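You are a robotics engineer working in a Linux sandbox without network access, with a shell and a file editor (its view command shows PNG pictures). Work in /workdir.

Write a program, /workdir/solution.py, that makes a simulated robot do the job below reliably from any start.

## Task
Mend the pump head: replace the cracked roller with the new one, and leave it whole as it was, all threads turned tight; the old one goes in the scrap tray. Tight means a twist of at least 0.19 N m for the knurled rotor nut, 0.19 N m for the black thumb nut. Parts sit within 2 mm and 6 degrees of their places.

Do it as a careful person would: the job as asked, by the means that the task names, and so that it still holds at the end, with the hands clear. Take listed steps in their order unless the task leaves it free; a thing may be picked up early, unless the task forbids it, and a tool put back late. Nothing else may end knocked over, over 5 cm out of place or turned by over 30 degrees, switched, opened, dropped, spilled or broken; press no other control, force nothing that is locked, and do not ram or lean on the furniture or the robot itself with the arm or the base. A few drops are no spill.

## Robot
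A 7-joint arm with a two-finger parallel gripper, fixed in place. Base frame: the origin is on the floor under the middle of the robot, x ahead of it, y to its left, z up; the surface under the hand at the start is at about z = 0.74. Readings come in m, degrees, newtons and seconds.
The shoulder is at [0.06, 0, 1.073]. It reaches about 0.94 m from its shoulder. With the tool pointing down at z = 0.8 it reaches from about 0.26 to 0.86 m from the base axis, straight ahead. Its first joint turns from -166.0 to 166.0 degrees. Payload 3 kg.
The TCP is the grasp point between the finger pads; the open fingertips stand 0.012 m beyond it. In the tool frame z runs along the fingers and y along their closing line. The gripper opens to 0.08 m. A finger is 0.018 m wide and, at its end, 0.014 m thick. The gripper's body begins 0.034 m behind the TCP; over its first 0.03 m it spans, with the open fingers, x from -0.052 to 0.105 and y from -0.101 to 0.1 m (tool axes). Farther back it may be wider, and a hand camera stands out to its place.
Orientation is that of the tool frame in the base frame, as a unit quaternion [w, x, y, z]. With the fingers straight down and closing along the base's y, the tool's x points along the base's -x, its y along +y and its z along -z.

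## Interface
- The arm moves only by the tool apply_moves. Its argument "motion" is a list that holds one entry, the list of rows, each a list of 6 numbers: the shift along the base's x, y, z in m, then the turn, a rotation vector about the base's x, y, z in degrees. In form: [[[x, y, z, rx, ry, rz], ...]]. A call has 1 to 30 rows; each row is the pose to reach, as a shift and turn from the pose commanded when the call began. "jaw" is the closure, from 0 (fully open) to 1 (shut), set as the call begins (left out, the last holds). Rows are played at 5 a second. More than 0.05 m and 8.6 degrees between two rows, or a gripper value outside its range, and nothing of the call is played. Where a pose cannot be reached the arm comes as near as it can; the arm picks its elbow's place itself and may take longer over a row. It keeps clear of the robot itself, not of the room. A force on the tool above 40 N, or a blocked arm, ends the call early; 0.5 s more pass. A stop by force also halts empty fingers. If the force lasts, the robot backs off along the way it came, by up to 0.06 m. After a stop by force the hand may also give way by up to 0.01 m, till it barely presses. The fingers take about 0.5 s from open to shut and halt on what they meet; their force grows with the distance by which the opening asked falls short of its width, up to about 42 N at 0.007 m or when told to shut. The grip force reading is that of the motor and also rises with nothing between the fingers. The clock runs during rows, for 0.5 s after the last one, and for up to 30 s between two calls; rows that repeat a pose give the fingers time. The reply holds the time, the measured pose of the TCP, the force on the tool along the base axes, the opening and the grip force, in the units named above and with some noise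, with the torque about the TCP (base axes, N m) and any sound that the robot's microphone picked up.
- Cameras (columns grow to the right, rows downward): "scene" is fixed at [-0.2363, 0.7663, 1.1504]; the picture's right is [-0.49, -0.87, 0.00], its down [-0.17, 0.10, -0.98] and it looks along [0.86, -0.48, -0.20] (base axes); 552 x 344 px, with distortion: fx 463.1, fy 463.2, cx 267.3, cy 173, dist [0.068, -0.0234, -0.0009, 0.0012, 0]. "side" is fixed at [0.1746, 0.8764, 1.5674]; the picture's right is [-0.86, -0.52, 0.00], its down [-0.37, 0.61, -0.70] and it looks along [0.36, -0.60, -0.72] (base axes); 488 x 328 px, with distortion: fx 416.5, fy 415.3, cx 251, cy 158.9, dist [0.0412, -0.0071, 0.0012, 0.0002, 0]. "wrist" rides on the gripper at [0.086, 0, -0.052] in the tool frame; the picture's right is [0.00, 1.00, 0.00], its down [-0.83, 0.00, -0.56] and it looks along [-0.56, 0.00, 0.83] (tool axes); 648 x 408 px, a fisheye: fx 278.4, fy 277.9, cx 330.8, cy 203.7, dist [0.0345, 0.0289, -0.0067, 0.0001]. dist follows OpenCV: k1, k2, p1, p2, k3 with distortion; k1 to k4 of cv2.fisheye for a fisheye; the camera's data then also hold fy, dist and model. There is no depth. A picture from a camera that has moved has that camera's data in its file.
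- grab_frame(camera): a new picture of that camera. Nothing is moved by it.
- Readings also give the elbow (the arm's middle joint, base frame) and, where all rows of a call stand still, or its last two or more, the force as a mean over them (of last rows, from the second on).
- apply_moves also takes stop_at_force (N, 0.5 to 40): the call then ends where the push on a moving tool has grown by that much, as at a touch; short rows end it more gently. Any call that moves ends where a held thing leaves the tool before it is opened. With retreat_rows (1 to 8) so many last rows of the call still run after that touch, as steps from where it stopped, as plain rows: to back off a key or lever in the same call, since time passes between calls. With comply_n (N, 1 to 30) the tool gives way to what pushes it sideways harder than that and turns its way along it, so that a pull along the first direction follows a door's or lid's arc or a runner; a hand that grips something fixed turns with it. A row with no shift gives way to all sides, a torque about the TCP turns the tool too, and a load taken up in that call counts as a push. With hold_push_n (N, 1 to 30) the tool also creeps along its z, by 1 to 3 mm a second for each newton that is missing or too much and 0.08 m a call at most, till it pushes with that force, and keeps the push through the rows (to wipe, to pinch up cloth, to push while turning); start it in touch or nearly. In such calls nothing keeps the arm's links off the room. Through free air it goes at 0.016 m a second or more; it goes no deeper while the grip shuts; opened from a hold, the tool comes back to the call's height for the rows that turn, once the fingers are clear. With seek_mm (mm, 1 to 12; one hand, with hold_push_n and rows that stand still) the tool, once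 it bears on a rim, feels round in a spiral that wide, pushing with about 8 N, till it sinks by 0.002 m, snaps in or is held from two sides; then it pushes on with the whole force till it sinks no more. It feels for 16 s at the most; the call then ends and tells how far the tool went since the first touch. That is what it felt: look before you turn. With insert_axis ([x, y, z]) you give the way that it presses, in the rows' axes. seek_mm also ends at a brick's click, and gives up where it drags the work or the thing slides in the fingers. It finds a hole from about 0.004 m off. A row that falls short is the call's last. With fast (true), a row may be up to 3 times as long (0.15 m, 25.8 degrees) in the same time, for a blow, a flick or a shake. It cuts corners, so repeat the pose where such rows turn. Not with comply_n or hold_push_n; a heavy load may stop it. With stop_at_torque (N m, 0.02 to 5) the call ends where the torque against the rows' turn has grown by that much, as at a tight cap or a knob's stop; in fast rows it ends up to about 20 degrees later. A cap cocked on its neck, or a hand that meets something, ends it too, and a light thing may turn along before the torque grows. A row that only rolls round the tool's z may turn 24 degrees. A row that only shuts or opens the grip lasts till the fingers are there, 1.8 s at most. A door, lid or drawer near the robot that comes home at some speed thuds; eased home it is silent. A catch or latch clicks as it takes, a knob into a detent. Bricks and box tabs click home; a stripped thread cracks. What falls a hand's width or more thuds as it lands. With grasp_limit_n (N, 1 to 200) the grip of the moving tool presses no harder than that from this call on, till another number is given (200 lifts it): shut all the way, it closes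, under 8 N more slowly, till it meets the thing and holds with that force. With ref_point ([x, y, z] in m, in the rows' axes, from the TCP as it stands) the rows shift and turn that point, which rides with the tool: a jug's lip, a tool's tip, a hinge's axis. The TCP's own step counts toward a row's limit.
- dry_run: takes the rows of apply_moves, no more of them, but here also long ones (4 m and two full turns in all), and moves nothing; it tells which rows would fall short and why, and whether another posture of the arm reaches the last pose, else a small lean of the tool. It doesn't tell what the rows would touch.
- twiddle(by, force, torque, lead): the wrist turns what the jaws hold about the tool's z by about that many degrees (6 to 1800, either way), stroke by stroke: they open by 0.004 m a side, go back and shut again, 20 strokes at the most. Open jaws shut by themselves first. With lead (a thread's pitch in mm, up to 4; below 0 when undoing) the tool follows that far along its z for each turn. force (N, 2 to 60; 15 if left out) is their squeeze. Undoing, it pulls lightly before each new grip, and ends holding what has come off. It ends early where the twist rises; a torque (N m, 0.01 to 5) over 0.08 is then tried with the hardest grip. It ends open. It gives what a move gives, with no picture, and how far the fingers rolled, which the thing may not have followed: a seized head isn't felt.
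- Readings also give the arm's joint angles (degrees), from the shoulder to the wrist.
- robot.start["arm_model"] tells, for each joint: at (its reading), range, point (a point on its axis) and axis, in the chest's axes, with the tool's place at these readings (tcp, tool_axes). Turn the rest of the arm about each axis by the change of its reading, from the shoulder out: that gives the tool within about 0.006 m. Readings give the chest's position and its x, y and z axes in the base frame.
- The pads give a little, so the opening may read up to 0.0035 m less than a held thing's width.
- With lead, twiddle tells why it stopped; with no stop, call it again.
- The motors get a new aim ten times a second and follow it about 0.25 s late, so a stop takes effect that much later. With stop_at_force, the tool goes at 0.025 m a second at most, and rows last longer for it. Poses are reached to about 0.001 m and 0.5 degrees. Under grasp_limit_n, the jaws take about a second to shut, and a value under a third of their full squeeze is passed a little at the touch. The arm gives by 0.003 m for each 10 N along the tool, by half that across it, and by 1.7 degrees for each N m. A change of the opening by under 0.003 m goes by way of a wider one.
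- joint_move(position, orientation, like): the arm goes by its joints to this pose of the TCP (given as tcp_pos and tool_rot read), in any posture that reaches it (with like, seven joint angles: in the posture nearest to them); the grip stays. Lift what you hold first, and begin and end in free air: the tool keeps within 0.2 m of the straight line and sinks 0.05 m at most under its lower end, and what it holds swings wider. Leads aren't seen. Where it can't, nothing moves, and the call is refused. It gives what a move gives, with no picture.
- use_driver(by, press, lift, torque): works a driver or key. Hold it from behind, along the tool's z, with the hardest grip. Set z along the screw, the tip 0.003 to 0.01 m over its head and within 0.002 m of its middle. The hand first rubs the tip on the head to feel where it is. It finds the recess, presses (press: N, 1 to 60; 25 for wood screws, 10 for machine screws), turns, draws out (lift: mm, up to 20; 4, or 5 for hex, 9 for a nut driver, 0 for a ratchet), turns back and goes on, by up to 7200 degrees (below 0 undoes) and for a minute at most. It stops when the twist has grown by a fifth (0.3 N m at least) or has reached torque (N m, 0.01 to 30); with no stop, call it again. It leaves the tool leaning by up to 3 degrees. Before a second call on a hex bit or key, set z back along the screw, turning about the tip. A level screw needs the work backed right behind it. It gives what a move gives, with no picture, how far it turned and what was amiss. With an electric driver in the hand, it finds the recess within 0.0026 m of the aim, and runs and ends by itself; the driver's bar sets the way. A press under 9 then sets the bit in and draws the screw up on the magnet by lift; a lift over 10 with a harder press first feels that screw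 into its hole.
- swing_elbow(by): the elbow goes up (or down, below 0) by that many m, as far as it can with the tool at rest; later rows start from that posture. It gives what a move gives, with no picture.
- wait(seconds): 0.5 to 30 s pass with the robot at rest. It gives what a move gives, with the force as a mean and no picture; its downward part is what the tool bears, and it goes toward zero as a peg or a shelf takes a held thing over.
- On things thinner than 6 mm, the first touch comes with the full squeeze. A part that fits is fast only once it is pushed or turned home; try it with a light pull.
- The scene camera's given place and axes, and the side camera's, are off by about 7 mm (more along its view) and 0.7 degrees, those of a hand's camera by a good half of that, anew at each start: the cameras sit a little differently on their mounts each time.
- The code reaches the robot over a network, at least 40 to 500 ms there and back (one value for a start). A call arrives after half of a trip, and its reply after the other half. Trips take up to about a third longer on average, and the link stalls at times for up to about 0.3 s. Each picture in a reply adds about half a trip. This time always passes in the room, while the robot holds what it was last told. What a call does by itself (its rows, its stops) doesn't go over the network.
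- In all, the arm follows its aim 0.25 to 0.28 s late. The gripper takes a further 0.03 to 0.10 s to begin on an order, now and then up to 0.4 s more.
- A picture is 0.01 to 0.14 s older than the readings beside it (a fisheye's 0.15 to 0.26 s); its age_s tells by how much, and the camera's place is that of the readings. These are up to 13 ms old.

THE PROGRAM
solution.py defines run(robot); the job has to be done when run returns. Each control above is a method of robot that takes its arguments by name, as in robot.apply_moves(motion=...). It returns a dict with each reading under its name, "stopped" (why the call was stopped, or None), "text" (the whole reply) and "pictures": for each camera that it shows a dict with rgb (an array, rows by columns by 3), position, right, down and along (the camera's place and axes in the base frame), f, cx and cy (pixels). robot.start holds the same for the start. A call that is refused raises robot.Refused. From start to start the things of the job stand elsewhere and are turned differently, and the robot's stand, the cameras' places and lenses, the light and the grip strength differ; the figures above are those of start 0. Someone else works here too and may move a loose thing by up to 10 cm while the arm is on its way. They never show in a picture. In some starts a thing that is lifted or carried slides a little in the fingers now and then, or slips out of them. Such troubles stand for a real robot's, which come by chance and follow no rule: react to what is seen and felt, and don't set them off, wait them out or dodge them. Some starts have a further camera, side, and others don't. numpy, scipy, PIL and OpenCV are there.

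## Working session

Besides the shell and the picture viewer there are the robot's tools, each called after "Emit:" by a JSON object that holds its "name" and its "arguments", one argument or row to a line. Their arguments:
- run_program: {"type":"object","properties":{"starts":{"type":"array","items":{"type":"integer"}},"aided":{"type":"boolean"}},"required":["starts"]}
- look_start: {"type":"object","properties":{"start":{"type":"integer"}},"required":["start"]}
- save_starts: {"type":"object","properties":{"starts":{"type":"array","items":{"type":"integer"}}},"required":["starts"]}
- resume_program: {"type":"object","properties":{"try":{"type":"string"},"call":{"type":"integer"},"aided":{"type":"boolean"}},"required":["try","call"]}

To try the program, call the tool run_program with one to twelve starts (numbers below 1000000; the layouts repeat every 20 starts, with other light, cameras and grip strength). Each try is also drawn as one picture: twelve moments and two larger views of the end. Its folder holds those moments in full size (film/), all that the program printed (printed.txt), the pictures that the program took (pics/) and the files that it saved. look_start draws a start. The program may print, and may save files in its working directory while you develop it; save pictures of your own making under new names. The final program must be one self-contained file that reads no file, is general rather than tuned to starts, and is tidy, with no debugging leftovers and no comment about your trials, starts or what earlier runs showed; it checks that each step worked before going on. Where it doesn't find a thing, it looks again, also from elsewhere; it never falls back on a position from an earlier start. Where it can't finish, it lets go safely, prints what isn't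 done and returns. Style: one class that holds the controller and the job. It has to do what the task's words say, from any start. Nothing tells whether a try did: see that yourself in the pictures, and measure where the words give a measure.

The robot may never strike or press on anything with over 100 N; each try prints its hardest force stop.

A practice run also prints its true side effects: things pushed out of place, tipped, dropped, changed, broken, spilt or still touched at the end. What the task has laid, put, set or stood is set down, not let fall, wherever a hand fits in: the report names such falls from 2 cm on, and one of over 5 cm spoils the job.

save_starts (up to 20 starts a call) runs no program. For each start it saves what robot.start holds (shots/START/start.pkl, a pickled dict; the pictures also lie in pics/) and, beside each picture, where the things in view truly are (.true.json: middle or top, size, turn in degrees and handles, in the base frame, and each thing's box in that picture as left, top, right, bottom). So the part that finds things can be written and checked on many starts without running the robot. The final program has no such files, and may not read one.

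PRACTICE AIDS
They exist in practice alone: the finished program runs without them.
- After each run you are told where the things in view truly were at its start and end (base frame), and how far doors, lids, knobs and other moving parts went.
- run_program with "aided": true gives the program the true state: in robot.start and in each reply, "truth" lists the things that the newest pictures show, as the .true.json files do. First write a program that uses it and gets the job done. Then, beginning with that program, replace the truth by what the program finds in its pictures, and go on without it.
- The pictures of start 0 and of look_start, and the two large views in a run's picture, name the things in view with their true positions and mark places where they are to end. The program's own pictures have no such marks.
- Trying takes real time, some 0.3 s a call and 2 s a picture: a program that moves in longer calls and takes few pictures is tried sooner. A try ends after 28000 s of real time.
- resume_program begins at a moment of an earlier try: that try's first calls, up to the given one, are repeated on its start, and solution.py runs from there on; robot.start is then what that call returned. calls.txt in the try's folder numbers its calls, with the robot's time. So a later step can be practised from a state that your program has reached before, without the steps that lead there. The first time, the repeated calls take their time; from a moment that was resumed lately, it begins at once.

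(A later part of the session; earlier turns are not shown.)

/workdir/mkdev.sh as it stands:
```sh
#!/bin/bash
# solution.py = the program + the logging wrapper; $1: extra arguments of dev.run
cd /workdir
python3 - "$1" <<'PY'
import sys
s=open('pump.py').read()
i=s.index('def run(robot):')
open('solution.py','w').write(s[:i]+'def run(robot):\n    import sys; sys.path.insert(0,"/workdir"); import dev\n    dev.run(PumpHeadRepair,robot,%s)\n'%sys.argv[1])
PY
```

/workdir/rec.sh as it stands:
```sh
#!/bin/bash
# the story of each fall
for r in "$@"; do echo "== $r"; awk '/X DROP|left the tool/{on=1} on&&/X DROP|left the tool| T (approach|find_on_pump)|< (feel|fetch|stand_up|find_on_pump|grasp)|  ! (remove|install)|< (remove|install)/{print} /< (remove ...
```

View /workdir/tmp/a.png

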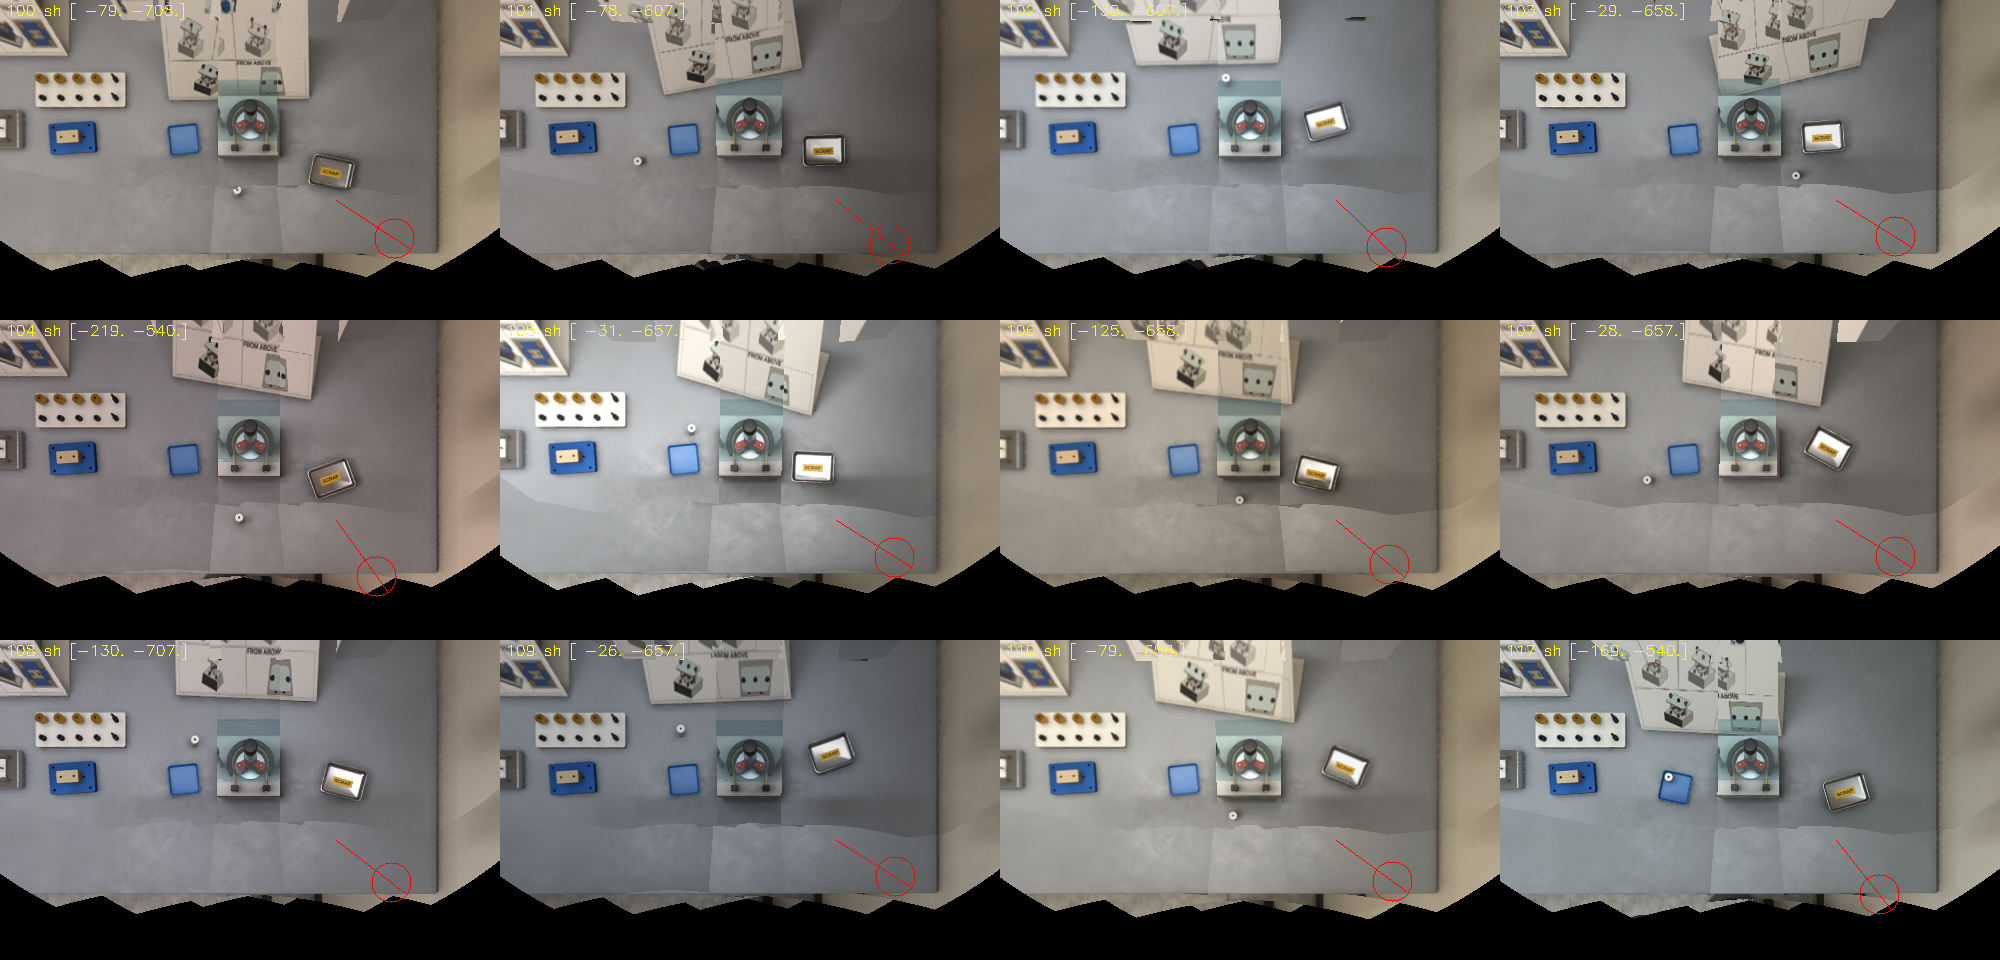

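```bash
cd /workdir; ./mkdev.sh "chance={'thumb nut':0.15,'spacer':0.25,'rotor nut':0.4,'rotor plate':0.6,'new roller':0.7,'cracked roller':0.7,'cover':0.3},seed=2"
```

```text
(no output)
```

Emit:
{"name": "run_program", "arguments": {
  "starts": [111,112,113,114,115,116,118,119,120,123,124,129],
  "aided": true
}}

```text
start 111: the program ran to its end; ended at 1427 s after 829 calls; force stops 0; side effects: rp roller on the floor; picture: runs/025_start111/film.png
truly, at the start (base frame, m): roller middle [0.12, 0.626, 0.831], turned 0.0 degrees; roller middle [0.098, 0.587, 0.831], turned 0.0 degrees; roller middle [0.094, 0.47, 0.753], turned -12.0 degrees; rotor plate middle [0.12, 0.605, 0.853], turned 0.0 degrees; pump cover middle [0.12, 0.6, 0.899], turned 0.0 degrees; nylon spacer middle [0.051, 0.6, 0.897], turned 0.0 degrees; nylon spacer middle [0.189, 0.6, 0.897], turned 0.0 degrees; knurled rotor nut middle [0.12, 0.6, 0.868], turned 0.0 degrees; black thumb nut middle [0.051, 0.6, 0.907], turned 0.0 degrees; black thumb nut middle [0.189, 0.6, 0.907], turned 0.0 degrees; cracked roller middle [0.143, 0.587, 0.831], turned 0.0 degrees; scrap top [0.372, 0.695, 0.744], turned 12.0 degrees; roller pump middle [0.12, 0.6, 0.826], turned 0.0 degrees; spares dish middle [-0.08, 0.58, 0.746], turned 6.0 degrees
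truly, at the end (base frame, m): roller middle [0.121, 0.626, 0.831], turned 1.0 degrees; roller middle [0.099, 0.587, 0.831], turned 1.0 degrees; roller middle [0.478, 0.424, 0.011], turned 143.0 degrees; rotor plate middle [0.166, 0.428, 0.748], turned 46.0 degrees; pump cover middle [-0.061, 0.384, 0.751], turned 1.0 degrees; nylon spacer middle [0.23, 0.357, 0.744], turned 1.0 degrees; nylon spacer middle [0.3, 0.36, 0.744], turned 2.0 degrees; knurled rotor nut middle [0.383, 0.404, 0.746], turned -96.0 degrees; black thumb nut middle [0.075, 0.348, 0.746], turned 71.0 degrees; black thumb nut middle [0.157, 0.352, 0.746], turned 105.0 degrees; cracked roller middle [0.375, 0.696, 0.757], turned 34.0 degrees; scrap top [0.372, 0.696, 0.744], turned 12.0 degrees; spares dish middle [-0.08, 0.581, 0.746], turned 6.0 degrees; roller pump middle [0.121, 0.6, 0.826], turned 1.0 degrees
the thumb nut slipped out of the fingers
the thumb nut slipped out of the fingers
the spacer slipped out of the fingers
the rotor nut slipped out of the fingers
the cracked roller slipped out of the fingers
the new roller slipped out of the fingers
Stopped: the new roller is lost or lies where the fingers cannot get at it. Not done: fit the new roller; fit the rotor plate; fit the rotor nut; fit the cover; fit the spacer; fit the spacer; fit the thumb nut; fit the thumb nut.

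start 112: the program ran to its end; ended at 1835 s after 1018 calls; force stops 1, the hardest at 40 N; side effects: none; picture: runs/025_start112/film.png
truly, at the start (base frame, m): roller middle [0.598, 0.358, 0.831], turned -45.0 degrees; roller middle [0.555, 0.346, 0.831], turned -45.0 degrees; roller middle [0.464, 0.278, 0.753], turned 40.0 degrees; rotor plate middle [0.584, 0.343, 0.853], turned -45.0 degrees; pump cover middle [0.58, 0.339, 0.899], turned -45.0 degrees; nylon spacer middle [0.531, 0.388, 0.897], turned -45.0 degrees; nylon spacer middle [0.629, 0.291, 0.897], turned -45.0 degrees; knurled rotor nut middle [0.58, 0.339, 0.868], turned -45.0 degrees; black thumb nut middle [0.531, 0.388, 0.907], turned -45.0 degrees; black thumb nut middle [0.629, 0.291, 0.907], turned -45.0 degrees; cracked roller middle [0.587, 0.314, 0.831], turned -45.0 degrees; scrap top [0.683, 0.166, 0.744], turned -154.0 degrees
truly, at the end (base frame, m): roller middle [0.598, 0.358, 0.831], turned -44.0 degrees; roller middle [0.555, 0.345, 0.831], turned -44.0 degrees; roller middle [0.587, 0.314, 0.831], turned -108.0 degrees; rotor plate middle [0.584, 0.343, 0.853], turned -44.0 degrees; pump cover middle [0.58, 0.339, 0.899], turned -44.0 degrees; nylon spacer middle [0.53, 0.387, 0.897], turned -45.0 degrees; nylon spacer middle [0.629, 0.291, 0.897], turned -44.0 degrees; knurled rotor nut middle [0.58, 0.339, 0.868], turned 170.0 degrees; black thumb nut middle [0.53, 0.387, 0.907], turned -66.0 degrees; black thumb nut middle [0.63, 0.292, 0.907], turned 173.0 degrees; cracked roller middle [0.681, 0.166, 0.757], turned -90.0 degrees; scrap top [0.683, 0.166, 0.744], turned -154.0 degrees; roller pump middle [0.58, 0.339, 0.826], turned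 -44.0 degrees; spares dish middle [0.426, 0.469, 0.746], turned -38.0 degrees; pump leaflet middle [0.813, 0.537, 0.873], turned -48.0 degrees; scrap tray middle [0.683, 0.166, 0.751], turned -154.0 degrees
the spacer slipped out of the fingers
the rotor nut slipped out of the fingers
the new roller slipped out of the fingers
The pump head is mended.

start 113: the program ran to its end; ended at 609 s after 317 calls; force stops 0; side effects: none; picture: runs/025_start113/film.png
truly, at the start (base frame, m): roller middle [0.634, 0.322, 0.831], turned -45.0 degrees; roller middle [0.59, 0.311, 0.831], turned -45.0 degrees; roller middle [0.41, 0.313, 0.753], turned 2.0 degrees; rotor plate middle [0.619, 0.308, 0.853], turned -45.0 degrees; pump cover middle [0.615, 0.304, 0.899], turned -45.0 degrees; nylon spacer middle [0.566, 0.353, 0.897], turned -45.0 degrees; nylon spacer middle [0.664, 0.255, 0.897], turned -45.0 degrees; knurled rotor nut middle [0.615, 0.304, 0.868], turned -45.0 degrees; black thumb nut middle [0.566, 0.353, 0.907], turned -45.0 degrees; black thumb nut middle [0.664, 0.255, 0.907], turned -45.0 degrees; cracked roller middle [0.622, 0.279, 0.831], turned -45.0 degrees; scrap top [0.663, 0.071, 0.744], turned -20.0 degrees; end plate middle [0.233, 0.665, 0.753], turned -41.0 degrees
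truly, at the end (base frame, m): roller middle [0.632, 0.321, 0.831], turned -45.0 degrees; roller middle [0.589, 0.31, 0.831], turned -45.0 degrees; roller middle [0.41, 0.313, 0.753], turned 2.0 degrees; rotor plate middle [0.618, 0.307, 0.853], turned -45.0 degrees; pump cover middle [0.614, 0.304, 0.899], turned -45.0 degrees; nylon spacer middle [0.566, 0.352, 0.897], turned -38.0 degrees; nylon spacer middle [0.664, 0.255, 0.897], turned -38.0 degrees; knurled rotor nut middle [0.614, 0.303, 0.868], turned -45.0 degrees; black thumb nut middle [0.417, 0.157, 0.746], turned 30.0 degrees; black thumb nut middle [0.603, 0.21, 0.818], turned 40.0 degrees; cracked roller middle [0.621, 0.278, 0.831], turned -45.0 degrees; scrap top [0.663, 0.071, 0.744], turned -20.0 degrees; spares dish middle [0.46, 0.431, 0.746], turned -39.0 degrees; roller pump middle [0.614, 0.303, 0.826], turned -45.0 degrees
the thumb nut slipped out of the fingers
Stopped: the thumb nut is lost or lies where the fingers cannot get at it. Not done: take off the thumb nut; take off the spacer; take off the spacer; take off the cover; take off the rotor nut; find the rotor's angle; take off the rotor plate; find the cracked roller; put the cracked roller in the scrap tray; fit the new roller; fit the rotor plate; fit the rotor nut; fit the cover; fit the spacer; fit the spacer; fit the thumb nut; fit the thumb nut.

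start 114: the program ran to its end; ended at 1488 s after 781 calls; force stops 0; side effects: rp worn was dropped, not set down; picture: runs/025_start114/film.png
truly, at the start (base frame, m): roller middle [0.563, 0.393, 0.831], turned -45.0 degrees; roller middle [0.519, 0.381, 0.831], turned -45.0 degrees; roller middle [0.611, 0.499, 0.753], turned 179.0 degrees; rotor plate middle [0.548, 0.378, 0.853], turned -45.0 degrees; pump cover middle [0.544, 0.375, 0.899], turned -45.0 degrees; nylon spacer middle [0.496, 0.424, 0.897], turned -45.0 degrees; nylon spacer middle [0.593, 0.326, 0.897], turned -45.0 degrees; knurled rotor nut middle [0.544, 0.375, 0.868], turned -45.0 degrees; black thumb nut middle [0.496, 0.424, 0.907], turned -45.0 degrees; black thumb nut middle [0.593, 0.326, 0.907], turned -45.0 degrees; cracked roller middle [0.551, 0.35, 0.831], turned -45.0 degrees; scrap top [0.698, 0.187, 0.744], turned -64.0 degrees
truly, at the end (base frame, m): roller middle [0.563, 0.392, 0.831], turned -45.0 degrees; roller middle [0.519, 0.38, 0.831], turned -45.0 degrees; roller middle [0.611, 0.499, 0.753], turned 179.0 degrees; rotor plate middle [0.449, 0.228, 0.748], turned -1.0 degrees; pump cover middle [0.262, 0.354, 0.751], turned -45.0 degrees; nylon spacer middle [0.447, 0.127, 0.744], turned -34.0 degrees; nylon spacer middle [0.493, 0.076, 0.744], turned -45.0 degrees; knurled rotor nut middle [0.585, 0.047, 0.746], turned -121.0 degrees; black thumb nut middle [0.346, 0.226, 0.746], turned 146.0 degrees; black thumb nut middle [0.397, 0.176, 0.746], turned 28.0 degrees; cracked roller middle [0.701, 0.465, 0.751], turned 77.0 degrees; scrap top [0.698, 0.187, 0.744], turned -64.0 degrees; pump leaflet middle [0.746, 0.597, 0.873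], turned -49.0 degrees; roller pump middle [0.544, 0.374, 0.826], turned -45.0 degrees; scrap tray middle [0.698, 0.187, 0.751], turned -64.0 degrees
the spacer slipped out of the fingers
the rotor nut slipped out of the fingers
the cracked roller slipped out of the fingers
Stopped: the cracked roller could not be picked up. Not done: put the cracked roller in the scrap tray; fit the new roller; fit the rotor plate; fit the rotor nut; fit the cover; fit the spacer; fit the spacer; fit the thumb nut; fit the thumb nut.

start 115: the program ran to its end; ended at 1917 s after 982 calls; force stops 0; side effects: none; picture: runs/025_start115/film.png
truly, at the start (base frame, m): roller middle [0.669, 0.429, 0.831], turned -45.0 degrees; roller middle [0.625, 0.417, 0.831], turned -45.0 degrees; roller middle [0.434, 0.44, 0.753], turned 13.0 degrees; rotor plate middle [0.654, 0.414, 0.853], turned -45.0 degrees; pump cover middle [0.651, 0.41, 0.899], turned -45.0 degrees; nylon spacer middle [0.602, 0.459, 0.897], turned -45.0 degrees; nylon spacer middle [0.699, 0.361, 0.897], turned -45.0 degrees; knurled rotor nut middle [0.651, 0.41, 0.868], turned -45.0 degrees; black thumb nut middle [0.602, 0.459, 0.907], turned -45.0 degrees; black thumb nut middle [0.699, 0.361, 0.907], turned -45.0 degrees; cracked roller middle [0.657, 0.385, 0.831], turned -45.0 degrees; scrap top [0.766, 0.26, 0.744], turned -72.0 degrees
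truly, at the end (base frame, m): roller middle [0.667, 0.428, 0.831], turned -44.0 degrees; roller middle [0.624, 0.416, 0.831], turned -42.0 degrees; roller middle [0.656, 0.384, 0.831], turned -153.0 degrees; rotor plate middle [0.65, 0.405, 0.853], turned -165.0 degrees; pump cover middle [0.649, 0.409, 0.899], turned -44.0 degrees; nylon spacer middle [0.6, 0.457, 0.897], turned -43.0 degrees; nylon spacer middle [0.698, 0.361, 0.897], turned -44.0 degrees; knurled rotor nut middle [0.649, 0.41, 0.868], turned -180.0 degrees; black thumb nut middle [0.599, 0.458, 0.907], turned -176.0 degrees; black thumb nut middle [0.698, 0.361, 0.907], turned -174.0 degrees; cracked roller middle [0.769, 0.261, 0.757], turned 26.0 degrees; scrap top [0.766, 0.26, 0.744], turned -72.0 degrees; roller pump middle [0.649, 0.41, 0.826], turned -44.0 degrees; pump leaflet middle [0.744, 0.604, 0.873], turned -48.0 degrees; spares dish middle [0.495, 0.537, 0.746], turned -39.0 degrees; scrap tray middle [0.766, 0.26, 0.751], turned -72.0 degrees
the rotor plate slipped out of the fingers
the cracked roller slipped out of the fingers
the new roller slipped out of the fingers
the rotor plate slipped out of the fingers
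the cover slipped out of the fingers
The pump head is mended.

start 116: the program ran to its end; ended at 688 s after 380 calls; force stops 0; side effects: none; picture: runs/025_start116/film.png
truly, at the start (base frame, m): roller middle [0.634, 0.393, 0.831], turned -45.0 degrees; roller middle [0.59, 0.381, 0.831], turned -45.0 degrees; roller middle [0.397, 0.336, 0.757], turned 126.0 degrees; rotor plate middle [0.619, 0.378, 0.853], turned -45.0 degrees; pump cover middle [0.615, 0.375, 0.899], turned -45.0 degrees; nylon spacer middle [0.566, 0.424, 0.897], turned -45.0 degrees; nylon spacer middle [0.664, 0.326, 0.897], turned -45.0 degrees; knurled rotor nut middle [0.615, 0.375, 0.868], turned -45.0 degrees; black thumb nut middle [0.566, 0.424, 0.907], turned -45.0 degrees; black thumb nut middle [0.664, 0.326, 0.907], turned -45.0 degrees; cracked roller middle [0.622, 0.35, 0.831], turned -45.0 degrees; scrap top [0.69, 0.151, 0.744], turned -54.0 degrees
truly, at the end (base frame, m): roller middle [0.632, 0.392, 0.831], turned -45.0 degrees; roller middle [0.589, 0.381, 0.831], turned -45.0 degrees; roller middle [0.397, 0.336, 0.757], turned 126.0 degrees; rotor plate middle [0.618, 0.378, 0.853], turned -45.0 degrees; pump cover middle [0.254, 0.356, 0.751], turned -45.0 degrees; nylon spacer middle [0.516, 0.129, 0.744], turned -46.0 degrees; nylon spacer middle [0.567, 0.077, 0.744], turned -45.0 degrees; knurled rotor nut middle [0.187, -0.083, 0.052], turned -11.0 degrees; black thumb nut middle [0.418, 0.227, 0.746], turned 127.0 degrees; black thumb nut middle [0.465, 0.176, 0.746], turned 39.0 degrees; cracked roller middle [0.621, 0.349, 0.831], turned -45.0 degrees; scrap top [0.69, 0.151, 0.744], turned -54.0 degrees; spares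 dish middle [0.424, 0.345, 0.746], turned -72.0 degrees; roller pump middle [0.614, 0.374, 0.826], turned -45.0 degrees
the rotor nut slipped out of the fingers
Stopped: the rotor nut is lost or lies where the fingers cannot get at it. Not done: take off the rotor nut; find the rotor's angle; take off the rotor plate; find the cracked roller; put the cracked roller in the scrap tray; fit the new roller; fit the rotor plate; fit the rotor nut; fit the cover; fit the spacer; fit the spacer; fit the thumb nut; fit the thumb nut.

start 118: the program ran to its end; ended at 1128 s after 582 calls; force stops 0; side effects: none; picture: runs/025_start118/film.png
truly, at the start (base frame, m): roller middle [0.17, 0.626, 0.831], turned 0.0 degrees; roller middle [0.147, 0.587, 0.831], turned 0.0 degrees; roller middle [0.149, 0.493, 0.753], turned 6.0 degrees; rotor plate middle [0.17, 0.605, 0.853], turned 0.0 degrees; pump cover middle [0.17, 0.6, 0.899], turned 0.0 degrees; nylon spacer middle [0.101, 0.6, 0.897], turned 0.0 degrees; nylon spacer middle [0.239, 0.6, 0.897], turned 0.0 degrees; knurled rotor nut middle [0.17, 0.6, 0.868], turned 0.0 degrees; black thumb nut middle [0.101, 0.6, 0.907], turned 0.0 degrees; black thumb nut middle [0.239, 0.6, 0.907], turned 0.0 degrees; cracked roller middle [0.193, 0.587, 0.831], turned 0.0 degrees; scrap top [0.434, 0.624, 0.744], turned -29.0 degrees; spares dish middle [-0.03, 0.58, 0.746], turned 6.0 degrees
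truly, at the end (base frame, m): roller middle [0.17, 0.626, 0.831], turned 0.0 degrees; roller middle [0.147, 0.587, 0.831], turned 0.0 degrees; roller middle [0.193, 0.586, 0.831], turned -73.0 degrees; rotor plate middle [0.424, 0.34, 0.748], turned 119.0 degrees; pump cover middle [-0.015, 0.383, 0.751], turned 0.0 degrees; nylon spacer middle [0.278, 0.357, 0.744], turned 1.0 degrees; nylon spacer middle [0.36, 0.342, 0.744], turned 3.0 degrees; knurled rotor nut middle [0.431, 0.4, 0.746], turned -105.0 degrees; black thumb nut middle [0.135, 0.354, 0.746], turned -156.0 degrees; black thumb nut middle [0.205, 0.357, 0.746], turned 84.0 degrees; cracked roller middle [0.434, 0.624, 0.757], turned -90.0 degrees; scrap tray middle [0.434, 0.624, 0.751], turned -29.0 degrees
the spacer slipped out of the fingers
the rotor nut slipped out of the fingers
the rotor plate slipped out of the fingers
Stopped: the arm was stopped on its way (the pose is out of reach). Not done: fit the rotor plate; fit the rotor nut; fit the cover; fit the spacer; fit the spacer; fit the thumb nut; fit the thumb nut.

start 119: the program ran to its end; ended at 1927 s after 1082 calls; force stops 0; side effects: none; picture: runs/025_start119/film.png
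truly, at the start (base frame, m): roller middle [0.726, -0.02, 0.831], turned -90.0 degrees; roller middle [0.687, 0.003, 0.831], turned -90.0 degrees; roller middle [0.861, 0.167, 0.753], turned 71.0 degrees; rotor plate middle [0.705, -0.02, 0.853], turned -90.0 degrees; pump cover middle [0.7, -0.02, 0.899], turned -90.0 degrees; nylon spacer middle [0.7, 0.049, 0.897], turned -90.0 degrees; nylon spacer middle [0.7, -0.089, 0.897], turned -90.0 degrees; knurled rotor nut middle [0.7, -0.02, 0.868], turned -90.0 degrees; black thumb nut middle [0.7, 0.049, 0.907], turned -90.0 degrees; black thumb nut middle [0.7, -0.089, 0.907], turned -90.0 degrees; cracked roller middle [0.687, -0.042, 0.831], turned -90.0 degrees; scrap top [0.622, -0.193, 0.744], turned 6.0 degrees
truly, at the end (base frame, m): roller middle [0.724, -0.022, 0.831], turned -91.0 degrees; roller middle [0.686, 0.001, 0.831], turned -91.0 degrees; roller middle [0.685, -0.043, 0.831], turned 146.0 degrees; rotor plate middle [0.703, -0.021, 0.853], turned -91.0 degrees; pump cover middle [0.698, -0.022, 0.899], turned -91.0 degrees; nylon spacer middle [0.699, 0.047, 0.897], turned -87.0 degrees; nylon spacer middle [0.697, -0.09, 0.897], turned -94.0 degrees; knurled rotor nut middle [0.698, -0.021, 0.868], turned 162.0 degrees; black thumb nut middle [0.699, 0.048, 0.907], turned -115.0 degrees; black thumb nut middle [0.697, -0.09, 0.907], turned 131.0 degrees; cracked roller middle [0.621, -0.195, 0.757], turned -119.0 degrees; scrap top [0.622, -0.193, 0.744], turned 6.0 degrees; roller pump middle [0.698, -0.021, 0.826], turned -91.0 degrees; spares dish middle [0.68, 0.18, 0.746], turned -84.0 degrees; pump leaflet middle [0.971, -0.1, 0.873], turned -103.0 degrees; scrap tray middle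 [0.622, -0.193, 0.751], turned 6.0 degrees
the spacer slipped out of the fingers
the rotor plate slipped out of the fingers
the rotor nut slipped out of the fingers
the thumb nut slipped out of the fingers
The pump head is mended.

start 120: the program ran to its end; ended at 2124 s after 1130 calls; force stops 0; side effects: none; picture: runs/025_start120/film.png
truly, at the start (base frame, m): roller middle [0.634, 0.464, 0.831], turned -45.0 degrees; roller middle [0.59, 0.452, 0.831], turned -45.0 degrees; roller middle [0.463, 0.345, 0.753], turned 147.0 degrees; rotor plate middle [0.619, 0.449, 0.853], turned -45.0 degrees; pump cover middle [0.615, 0.445, 0.899], turned -45.0 degrees; nylon spacer middle [0.566, 0.494, 0.897], turned -45.0 degrees; nylon spacer middle [0.664, 0.397, 0.897], turned -45.0 degrees; knurled rotor nut middle [0.615, 0.445, 0.868], turned -45.0 degrees; black thumb nut middle [0.566, 0.494, 0.907], turned -45.0 degrees; black thumb nut middle [0.664, 0.397, 0.907], turned -45.0 degrees; cracked roller middle [0.622, 0.42, 0.831], turned -45.0 degrees; scrap top [0.702, 0.193, 0.744], turned -57.0 degrees
truly, at the end (base frame, m): roller middle [0.633, 0.464, 0.831], turned -44.0 degrees; roller middle [0.59, 0.452, 0.831], turned -45.0 degrees; roller middle [0.622, 0.421, 0.831], turned -122.0 degrees; rotor plate middle [0.619, 0.449, 0.853], turned -45.0 degrees; pump cover middle [0.616, 0.446, 0.899], turned -45.0 degrees; nylon spacer middle [0.566, 0.494, 0.897], turned -79.0 degrees; nylon spacer middle [0.664, 0.397, 0.897], turned -45.0 degrees; knurled rotor nut middle [0.615, 0.446, 0.868], turned -82.0 degrees; black thumb nut middle [0.566, 0.494, 0.907], turned -90.0 degrees; black thumb nut middle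 [0.664, 0.397, 0.907], turned -28.0 degrees; cracked roller middle [0.704, 0.196, 0.757], turned -30.0 degrees; scrap top [0.704, 0.198, 0.744], turned -57.0 degrees; roller pump middle [0.615, 0.446, 0.826], turned -45.0 degrees; pump leaflet middle [0.729, 0.608, 0.873], turned -44.0 degrees; spares dish middle [0.46, 0.573, 0.746], turned -39.0 degrees
the thumb nut slipped out of the fingers
the thumb nut slipped out of the fingers
the spacer slipped out of the fingers
the rotor nut slipped out of the fingers
the cracked roller slipped out of the fingers
The pump head is mended.

start 123: the program ran to its end; ended at 1462 s after 788 calls; force stops 0; side effects: none; picture: runs/025_start123/film.png
truly, at the start (base frame, m): roller middle [0.563, 0.464, 0.831], turned -45.0 degrees; roller middle [0.519, 0.452, 0.831], turned -45.0 degrees; roller middle [0.555, 0.259, 0.753], turned 39.0 degrees; rotor plate middle [0.548, 0.449, 0.853], turned -45.0 degrees; pump cover middle [0.544, 0.445, 0.899], turned -45.0 degrees; nylon spacer middle [0.496, 0.494, 0.897], turned -45.0 degrees; nylon spacer middle [0.593, 0.397, 0.897], turned -45.0 degrees; knurled rotor nut middle [0.544, 0.445, 0.868], turned -45.0 degrees; black thumb nut middle [0.496, 0.494, 0.907], turned -45.0 degrees; black thumb nut middle [0.593, 0.397, 0.907], turned -45.0 degrees; cracked roller middle [0.551, 0.42, 0.831], turned -45.0 degrees; scrap top [0.687, 0.285, 0.744], turned -41.0 degrees
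truly, at the end (base frame, m): roller middle [0.563, 0.463, 0.831], turned -45.0 degrees; roller middle [0.519, 0.452, 0.831], turned -45.0 degrees; roller middle [0.551, 0.42, 0.831], turned -63.0 degrees; rotor plate middle [0.602, -0.008, 0.748], turned 75.0 degrees; pump cover middle [0.264, 0.425, 0.751], turned -45.0 degrees; nylon spacer middle [0.426, 0.186, 0.744], turned -73.0 degrees; nylon spacer middle [0.495, 0.148, 0.744], turned -50.0 degrees; knurled rotor nut middle [0.388, 0.353, 0.746], turned 12.0 degrees; black thumb nut middle [0.347, 0.298, 0.746], turned 43.0 degrees; black thumb nut middle [0.397, 0.246, 0.746], turned 53.0 degrees; cracked roller middle [0.688, 0.283, 0.757], turned -174.0 degrees; scrap top [0.687, 0.285, 0.744], turned -41.0 degrees; scrap tray middle [0.687, 0.285, 0.751], turned -41.0 degrees
the spacer slipped out of the fingers
the cracked roller slipped out of the fingers
the new roller slipped out of the fingers
the new roller slipped out of the fingers
the rotor plate slipped out of the fingers
Stopped: the arm was stopped on its way (the pose is out of reach). Not done: fit the rotor plate; fit the rotor nut; fit the cover; fit the spacer; fit the spacer; fit the thumb nut; fit the thumb nut.

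start 124: the program ran to its end; ended at 285 s after 162 calls; force stops 0; side effects: none; picture: runs/025_start124/film.png
truly, at the start (base frame, m): roller middle [0.626, -0.22, 0.831], turned -90.0 degrees; roller middle [0.587, -0.197, 0.831], turned -90.0 degrees; roller middle [0.4, -0.188, 0.753], turned -105.0 degrees; rotor plate middle [0.605, -0.22, 0.853], turned -90.0 degrees; pump cover middle [0.6, -0.22, 0.899], turned -90.0 degrees; nylon spacer middle [0.6, -0.151, 0.897], turned -90.0 degrees; nylon spacer middle [0.6, -0.289, 0.897], turned -90.0 degrees; knurled rotor nut middle [0.6, -0.22, 0.868], turned -90.0 degrees; black thumb nut middle [0.6, -0.151, 0.907], turned -90.0 degrees; black thumb nut middle [0.6, -0.289, 0.907], turned -90.0 degrees; cracked roller middle [0.587, -0.242, 0.831], turned -90.0 degrees; scrap top [0.525, -0.46, 0.744], turned -70.0 degrees
truly, at the end (base frame, m): roller middle [0.625, -0.219, 0.831], turned -89.0 degrees; roller middle [0.586, -0.197, 0.831], turned -90.0 degrees; roller middle [0.4, -0.188, 0.753], turned -105.0 degrees; rotor plate middle [0.605, -0.219, 0.853], turned -89.0 degrees; pump cover middle [0.6, -0.219, 0.899], turned -89.0 degrees; nylon spacer middle [0.599, -0.15, 0.897], turned -90.0 degrees; nylon spacer middle [0.6, -0.288, 0.897], turned -89.0 degrees; knurled rotor nut middle [0.6, -0.219, 0.868], turned -89.0 degrees; black thumb nut middle [0.511, -0.244, 0.746], turned -66.0 degrees; black thumb nut middle [0.6, -0.288, 0.907], turned -89.0 degrees; cracked roller middle [0.587, -0.242, 0.831], turned -89.0 degrees; scrap top [0.525, -0.46, 0.744], turned -70.0 degrees; brass thumb nut middle [0.751, 0.229, 0.757], turned 90.0 degrees; brass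 thumb nut middle [0.751, 0.281, 0.757], turned 90.0 degrees; hose barb middle [0.751, 0.175, 0.759], turned 90.0 degrees; spring washer middle [0.699, 0.229, 0.755], turned 90.0 degrees
the thumb nut slipped out of the fingers
Stopped: the thumb nut is lost or lies where the fingers cannot get at it. Not done: take off the thumb nut; take off the thumb nut; take off the spacer; take off the spacer; take off the cover; take off the rotor nut; find the rotor's angle; take off the rotor plate; find the cracked roller; put the cracked roller in the scrap tray; fit the new roller; fit the rotor plate; fit the rotor nut; fit the cover; fit the spacer; fit the spacer; fit the thumb nut; fit the thumb nut.

start 129: the program ran to its end; ended at 2153 s after 1065 calls; force stops 0; side effects: none; picture: runs/025_start129/film.png
truly, at the start (base frame, m): roller middle [0.563, 0.464, 0.831], turned -45.0 degrees; roller middle [0.519, 0.452, 0.831], turned -45.0 degrees; roller middle [0.482, 0.677, 0.753], turned 90.0 degrees; rotor plate middle [0.548, 0.449, 0.853], turned -45.0 degrees; pump cover middle [0.544, 0.445, 0.899], turned -45.0 degrees; nylon spacer middle [0.496, 0.494, 0.897], turned -45.0 degrees; nylon spacer middle [0.593, 0.397, 0.897], turned -45.0 degrees; knurled rotor nut middle [0.544, 0.445, 0.868], turned -45.0 degrees; black thumb nut middle [0.496, 0.494, 0.907], turned -45.0 degrees; black thumb nut middle [0.593, 0.397, 0.907], turned -45.0 degrees; cracked roller middle [0.551, 0.42, 0.831], turned -45.0 degrees; scrap top [0.752, 0.316, 0.744], turned -26.0 degrees
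truly, at the end (base frame, m): roller middle [0.563, 0.462, 0.831], turned -45.0 degrees; roller middle [0.519, 0.451, 0.831], turned -45.0 degrees; roller middle [0.551, 0.419, 0.831], turned -94.0 degrees; rotor plate middle [0.539, 0.446, 0.853], turned 75.0 degrees; pump cover middle [0.263, 0.425, 0.751], turned -45.0 degrees; nylon spacer middle [0.447, 0.196, 0.744], turned -46.0 degrees; nylon spacer middle [0.492, 0.152, 0.744], turned -45.0 degrees; knurled rotor nut middle [0.307, 0.23, 0.746], turned 20.0 degrees; black thumb nut middle [0.304, 0.187, 0.746], turned -158.0 degrees; black thumb nut middle [0.398, 0.248, 0.746], turned 49.0 degrees; cracked roller middle [0.752, 0.317, 0.757], turned 150.0 degrees; scrap top [0.752, 0.316, 0.744], turned -26.0 degrees; roller pump middle [0.544, 0.445, 0.826], turned -45.0 degrees; spares dish middle [0.389, 0.573, 0.746], turned -39.0 degrees; scrap tray middle [0.752, 0.316, 0.751], turned -26.0 degrees; pump leaflet middle [0.698, 0.726, 0.873], turned -43.0 degrees
the rotor nut slipped out of the fingers
the rotor plate slipped out of the fingers
the cracked roller slipped out of the fingers
the new roller slipped out of the fingers
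the new roller slipped out of the fingers
the new roller slipped out of the fingers
the rotor plate slipped out of the fingers
the rotor plate slipped out of the fingers
the rotor plate slipped out of the fingers
the rotor nut slipped out of the fingers
Stopped: the arm was stopped on its way (the pose is out of reach). Not done: fit the rotor nut; fit the cover; fit the spacer; fit the spacer; fit the thumb nut; fit the thumb nut.
```

```bash
cd /workdir; for s in 118 123 129; do echo "== $s"; n=$(grep -n "out of reach" runs/025_start$s/log.txt | head -1 | cut -d: -f1); sed -n "$((n-14)),$((n))p" runs/025_start$s/log.txt | sed -E 's/ +/ /g' | cut -c1-220; done
```

```text
== 118
 566 1090.1 . apply 7 [ 26. -121.1 214.4] j7=-1 F=[-0.1 -0.7 -0.2] Mz=-0.01 w=36.0 
 567 1092.1 . apply 6 [ 129.7 -224.9 215. ] j7=-43 F=[ 0.2 -0.3 0.1] Mz=-0.02 w=36.0 
 568 1093.4 . wait {'seconds': 0.6} [ 129.8 -224.9 215. ] j7=-42 F=[ 0.1 0.2 -0.1] Mz=0.0 w=36.0 
 569 1093.4 . picture 88
 569 1093.4 < free_spot rotor plate = [430.1 333.7 739.4 -0. ] cpu 0.1
 570 1096.1 . apply 8 {'jaw': 0.7} [ 5.2 -145.1 214.7] j7=11 F=[ 0. -0.1 -0.2] Mz=-0.02 w=23.9 
 570 1096.1 > grasp inverted [175.1 454.8 759.4] rot
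 571 1102.8 . apply 30 {'stop_at_force': 4} [ 5.2 -144.6 96.1] j7=31 F=[-0.2 -0.2 0.1] Mz=-0.02 w=23.9 
 572 1107.2 . apply 18 {'stop_at_force': 4} [ 5.1 -144.9 33.4] j7=44 F=[ 0.7 -0.3 0.4] Mz=-0.03 w=23.9 
 573 1109.2 . apply 6 {'stop_at_force': 4} [ 5.1 -145.1 20. ] j7=45 F=[-0.3 0.5 -0.7] Mz=0.0 w=23.9 
 574 1110.6 . apply 2 {'jaw': 1.0} [ 5.1 -145. 20. ] j7=45 F=[-0.2 0.1 -0.2] Mz=0.03 w=14.5 
 574 1110.6 < grasp = True cpu 0.0
 575 1114.3 . apply 15 [ 5. -145.4 214.8] j7=21 F=[-0.1 1. -1.6] Mz=-0.01 w=14.5 
 576 1115.7 . wait {'seconds': 0.6} [ 5.1 -145.4 214.6] j7=21 F=[ 0. 0.2 -0.1] Mz=-0.02 w=14.5 
 576 1115.7 ! turn_over RuntimeError('the arm was stopped on its way (the pose is out of reach)')
== 123
 759 1399.6 . apply 7 [ 258.5 -198.2 214.9] j7=-61 F=[ 0.4 -0.9 0.2] Mz=-0.01 w=36.4 
 760 1401.2 . apply 5 [ 130.9 -224.2 215.7] j7=-36 F=[-1.5 0.7 0.3] Mz=0.04 w=36.4 
 761 1402.4 . wait {'seconds': 0.6} [ 131. -224.1 215.7] j7=-36 F=[ 0. -0.1 0. ] Mz=0.01 w=36.4 
 762 1402.4 . picture 119
 762 1402.4 < free_spot rotor plate = [541. 191.1 738.9 314.8] cpu 0.1
 763 1404.5 . apply 6 {'jaw': 0.7} [ 257.7 -229.7 213.7] j7=-97 F=[ 0. 0.4 -0.1] Mz=0.02 w=24.4 
 763 1404.5 > grasp inverted [563.5 100.6 758.9] rot
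 764 1411.1 . apply 30 {'stop_at_force': 4} [ 259. -229.4 96.7] j7=-146 F=[-0.4 -0.5 0.8] Mz=-0.02 w=24.4 
 765 1415.3 . apply 18 {'stop_at_force': 4} [ 257.6 -230.3 32.6] j7=-164 F=[ 0.3 -0.4 0.9] Mz=-0.01 w=24.4 
 766 1417.2 . apply 6 {'stop_at_force': 4} [ 257.3 -230.6 20.1] j7=-166 F=[-0.5 -0.2 -0.6] Mz=0.0 w=24.4 
 767 1418.4 . apply 2 {'jaw': 1.0} [ 257.3 -230.6 20.2] j7=-166 F=[ 0. 0.2 -0.2] Mz=0.01 w=14.3 
 767 1418.4 < grasp = True cpu 0.0
 768 1422.0 . apply 15 [ 258.6 -230. 214.8] j7=-98 F=[ 0.1 -0.2 0.1] Mz=-0.01 w=14.3 
 769 1423.2 . wait {'seconds': 0.6} [ 258.6 -229.9 214.7] j7=-98 F=[-0.1 0.1 -0.3] Mz=0.0 w=14.3 
 769 1423.2 ! turn_over RuntimeError('the arm was stopped on its way (the pose is out of reach)')
== 129
1056 2134.7 . apply 10 [ -45.8 -177.5 152.7] j7=50 F=[-0.1 -0.1 -0.2] Mz=-0.02 w=24.8 
1057 2139.8 . apply 21 [ -3.2 -11.8 204.6] j7=-128 F=[0.7 0. 0.2] Mz=-0.04 w=24.8 
1058 2141.3 . apply 3 [ 1.4 -2.6 205.1] j7=-138 F=[-0.7 -0.6 -0.7] Mz=0.0 w=24.8 
1059 2142.5 . apply 1 [ 1.3 -3.2 205.5] j7=-140 F=[ 0.5 -0.7 0.1] Mz=-0.01 w=24.8 
1059 2142.5 X DROP rotor nut [ 1.3 -3.2 205.5]
1060 2144.9 . apply 6 {'jaw': 0.51} [ 1.4 -3.1 205.4] j7=-140 F=[-0. 0. -0.1] Mz=0.0 w=39.8 
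1061 2146.5 . apply 2 {'jaw': 1.0} [ 1.4 -3.1 205.4] j7=-140 F=[-0.2 -0.1 -0.2] Mz=-0.04 w=0.0 
1061 2146.5 ! carry InterruptedError('the rotor nut slipped out of the fingers')
1061 2146.5 ! insert InterruptedError('the rotor nut slipped out of the fingers')
1061 2146.5 > feel rotor nut
1061 2146.5 > track_pump
1062 2147.8 . apply 2 [ -1. -2.9 214.2] j7=-138 F=[-0.5 0. 0.1] Mz=0.01 w=0.0 
1063 2150.4 . apply 21 [ 1.4 -1.6 214.4] j7=-71 F=[ 0.8 -0.2 0.7] Mz=0.01 w=0.0 
1064 2151.8 . wait {'seconds': 0.6} [ 1.3 -1.5 214.5] j7=-71 F=[ 0.1 -0.1 -0. ] Mz=-0.07 w=0.0 
1064 2151.8 ! track_pump RuntimeError('the arm was stopped on its way (the pose is out of reach)')
```

```bash
cd /workdir; ./rec.sh runs/025_start113 runs/025_start124; ./rec.sh runs/025_start114 | tail -42; ./rec.sh runs/025_start111 | grep DROP;  ./rec.sh runs/025_start116 | grep DROP
```

```text
== runs/025_start113
171 X DROP thumb nut [ 57.8 -75.3 200.1]
182 < feel thumb nut = None
188 T find_on_pump thumb nut [ 61.5 -69. 77. ] err [ 6. 0.4 -1.2] tilt 0
194 < fetch thumb nut = False
201 T find_on_pump thumb nut [ 61.5 -69. 77. ] err [ 6. 0.4 -1.2] tilt 0
208 < fetch thumb nut = False
215 T find_on_pump thumb nut [ 61.5 -69. 77. ] err [ 6. 0.4 -1.2] tilt 0
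221 < fetch thumb nut = False
228 T find_on_pump thumb nut [ 60. -70.5 77. ] err [ 3.8 0.4 -1.2] tilt 0
234 < fetch thumb nut = False
241 T find_on_pump thumb nut [ 60. -70.5 77. ] err [ 3.8 0.4 -1.2] tilt 0
248 < fetch thumb nut = False
260 T approach thumb nut lying [ 208.7 -122.6 5.4] err [ 71.9 -141.7 -66.8] tilt 0
270 < fetch thumb nut = False
270 < stand_up thumb nut = None
316 ! remove RuntimeError('the thumb nut is lost or lies where the fingers cannot get at it')
== runs/025_start124
105 X DROP thumb nut [ -51.3 -135.1 172.5]
116 < feel thumb nut = None
122 < find_on_pump thumb nut = None
160 ! remove RuntimeError('the thumb nut is lost or lies where the fingers cannot get at it')
425 T approach rotor nut rotor nut [ 260.5 -199. 0. ] err [ 1.3 0.3 -0.6] tilt 0
433 < remove rotor nut = None
482 X DROP cracked roller [107.2 -16.7 214.3]
492 < feel cracked roller = None
498 < find_on_pump cracked roller = None
528 T approach cracked roller lying [ 44.5 174.9 0. ] err [-0.7 -0.2 2.4] tilt 90
537 < fetch cracked roller = False
537 < stand_up cracked roller = None
550 T approach cracked roller lying [ 44.4 174.6 0. ] err [-0.9 -0.3 2.4] tilt 90
559 < fetch cracked roller = False
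559 < stand_up cracked roller = None
572 T approach cracked roller lying [ 44.6 174.8 0. ] err [-0.6 -0.3 2.4] tilt 90
581 < fetch cracked roller = False
581 < stand_up cracked roller = None
594 T approach cracked roller lying [ 44.5 174.8 0. ] err [-0.7 -0.3 2.4] tilt 90
603 < fetch cracked roller = False
603 < stand_up cracked roller = None
616 T approach cracked roller lying [ 44.3 174.5 0. ] err [-1. -0.3 2.4] tilt 90
625 < fetch cracked roller = False
625 < stand_up cracked roller = None
638 T approach cracked roller lying [ 44.5 174.9 0. ] err [-0.7 -0.2 2.4] tilt 90
647 < fetch cracked roller = False
647 < stand_up cracked roller = None
660 T approach cracked roller lying [ 44.5 174.7 0. ] err [-0.8 -0.4 2.4] tilt 90
669 < fetch cracked roller = False
669 < stand_up cracked roller = None
682 T approach cracked roller lying [ 44.5 174.8 0. ] err [-0.7 -0.3 2.4] tilt 90
691 < fetch cracked roller = False
691 < stand_up cracked roller = None
704 T approach cracked roller lying [ 44.5 174.9 0. ] err [-0.6 -0.2 2.4] tilt 90
713 < fetch cracked roller = False
713 < stand_up cracked roller = None
726 T approach cracked roller lying [ 44.4 174.6 0. ] err [-0.9 -0.3 2.4] tilt 90
735 < fetch cracked roller = False
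735 < stand_up cracked roller = None
748 T approach cracked roller lying [ 44.4 174.8 0. ] err [-0.8 -0.2 2.4] tilt 90
757 < fetch cracked roller = False
757 < stand_up cracked roller = None
770 T approach cracked roller lying [ 44.5 174.7 0. ] err [-0.7 -0.4 2.4] tilt 90
779 < fetch cracked roller = False
779 < stand_up cracked roller = None
779 ! remove RuntimeError('the cracked roller could not be picked up')
107 X DROP thumb nut [ -55.4 -109. 200.5]
229 X DROP thumb nut [ 50.4 -146.9 151.9]
286 X DROP spacer [ 59.3 -182.2 154.4]
445 X DROP rotor nut [ -27.3 -111.5 202.4]
601 X DROP cracked roller [130.2 33.6 215.1]
670 X DROP new roller [ 1.3 -68. 215.7]
309 X DROP rotor nut [ -8.6 -123.7 198.6]
```

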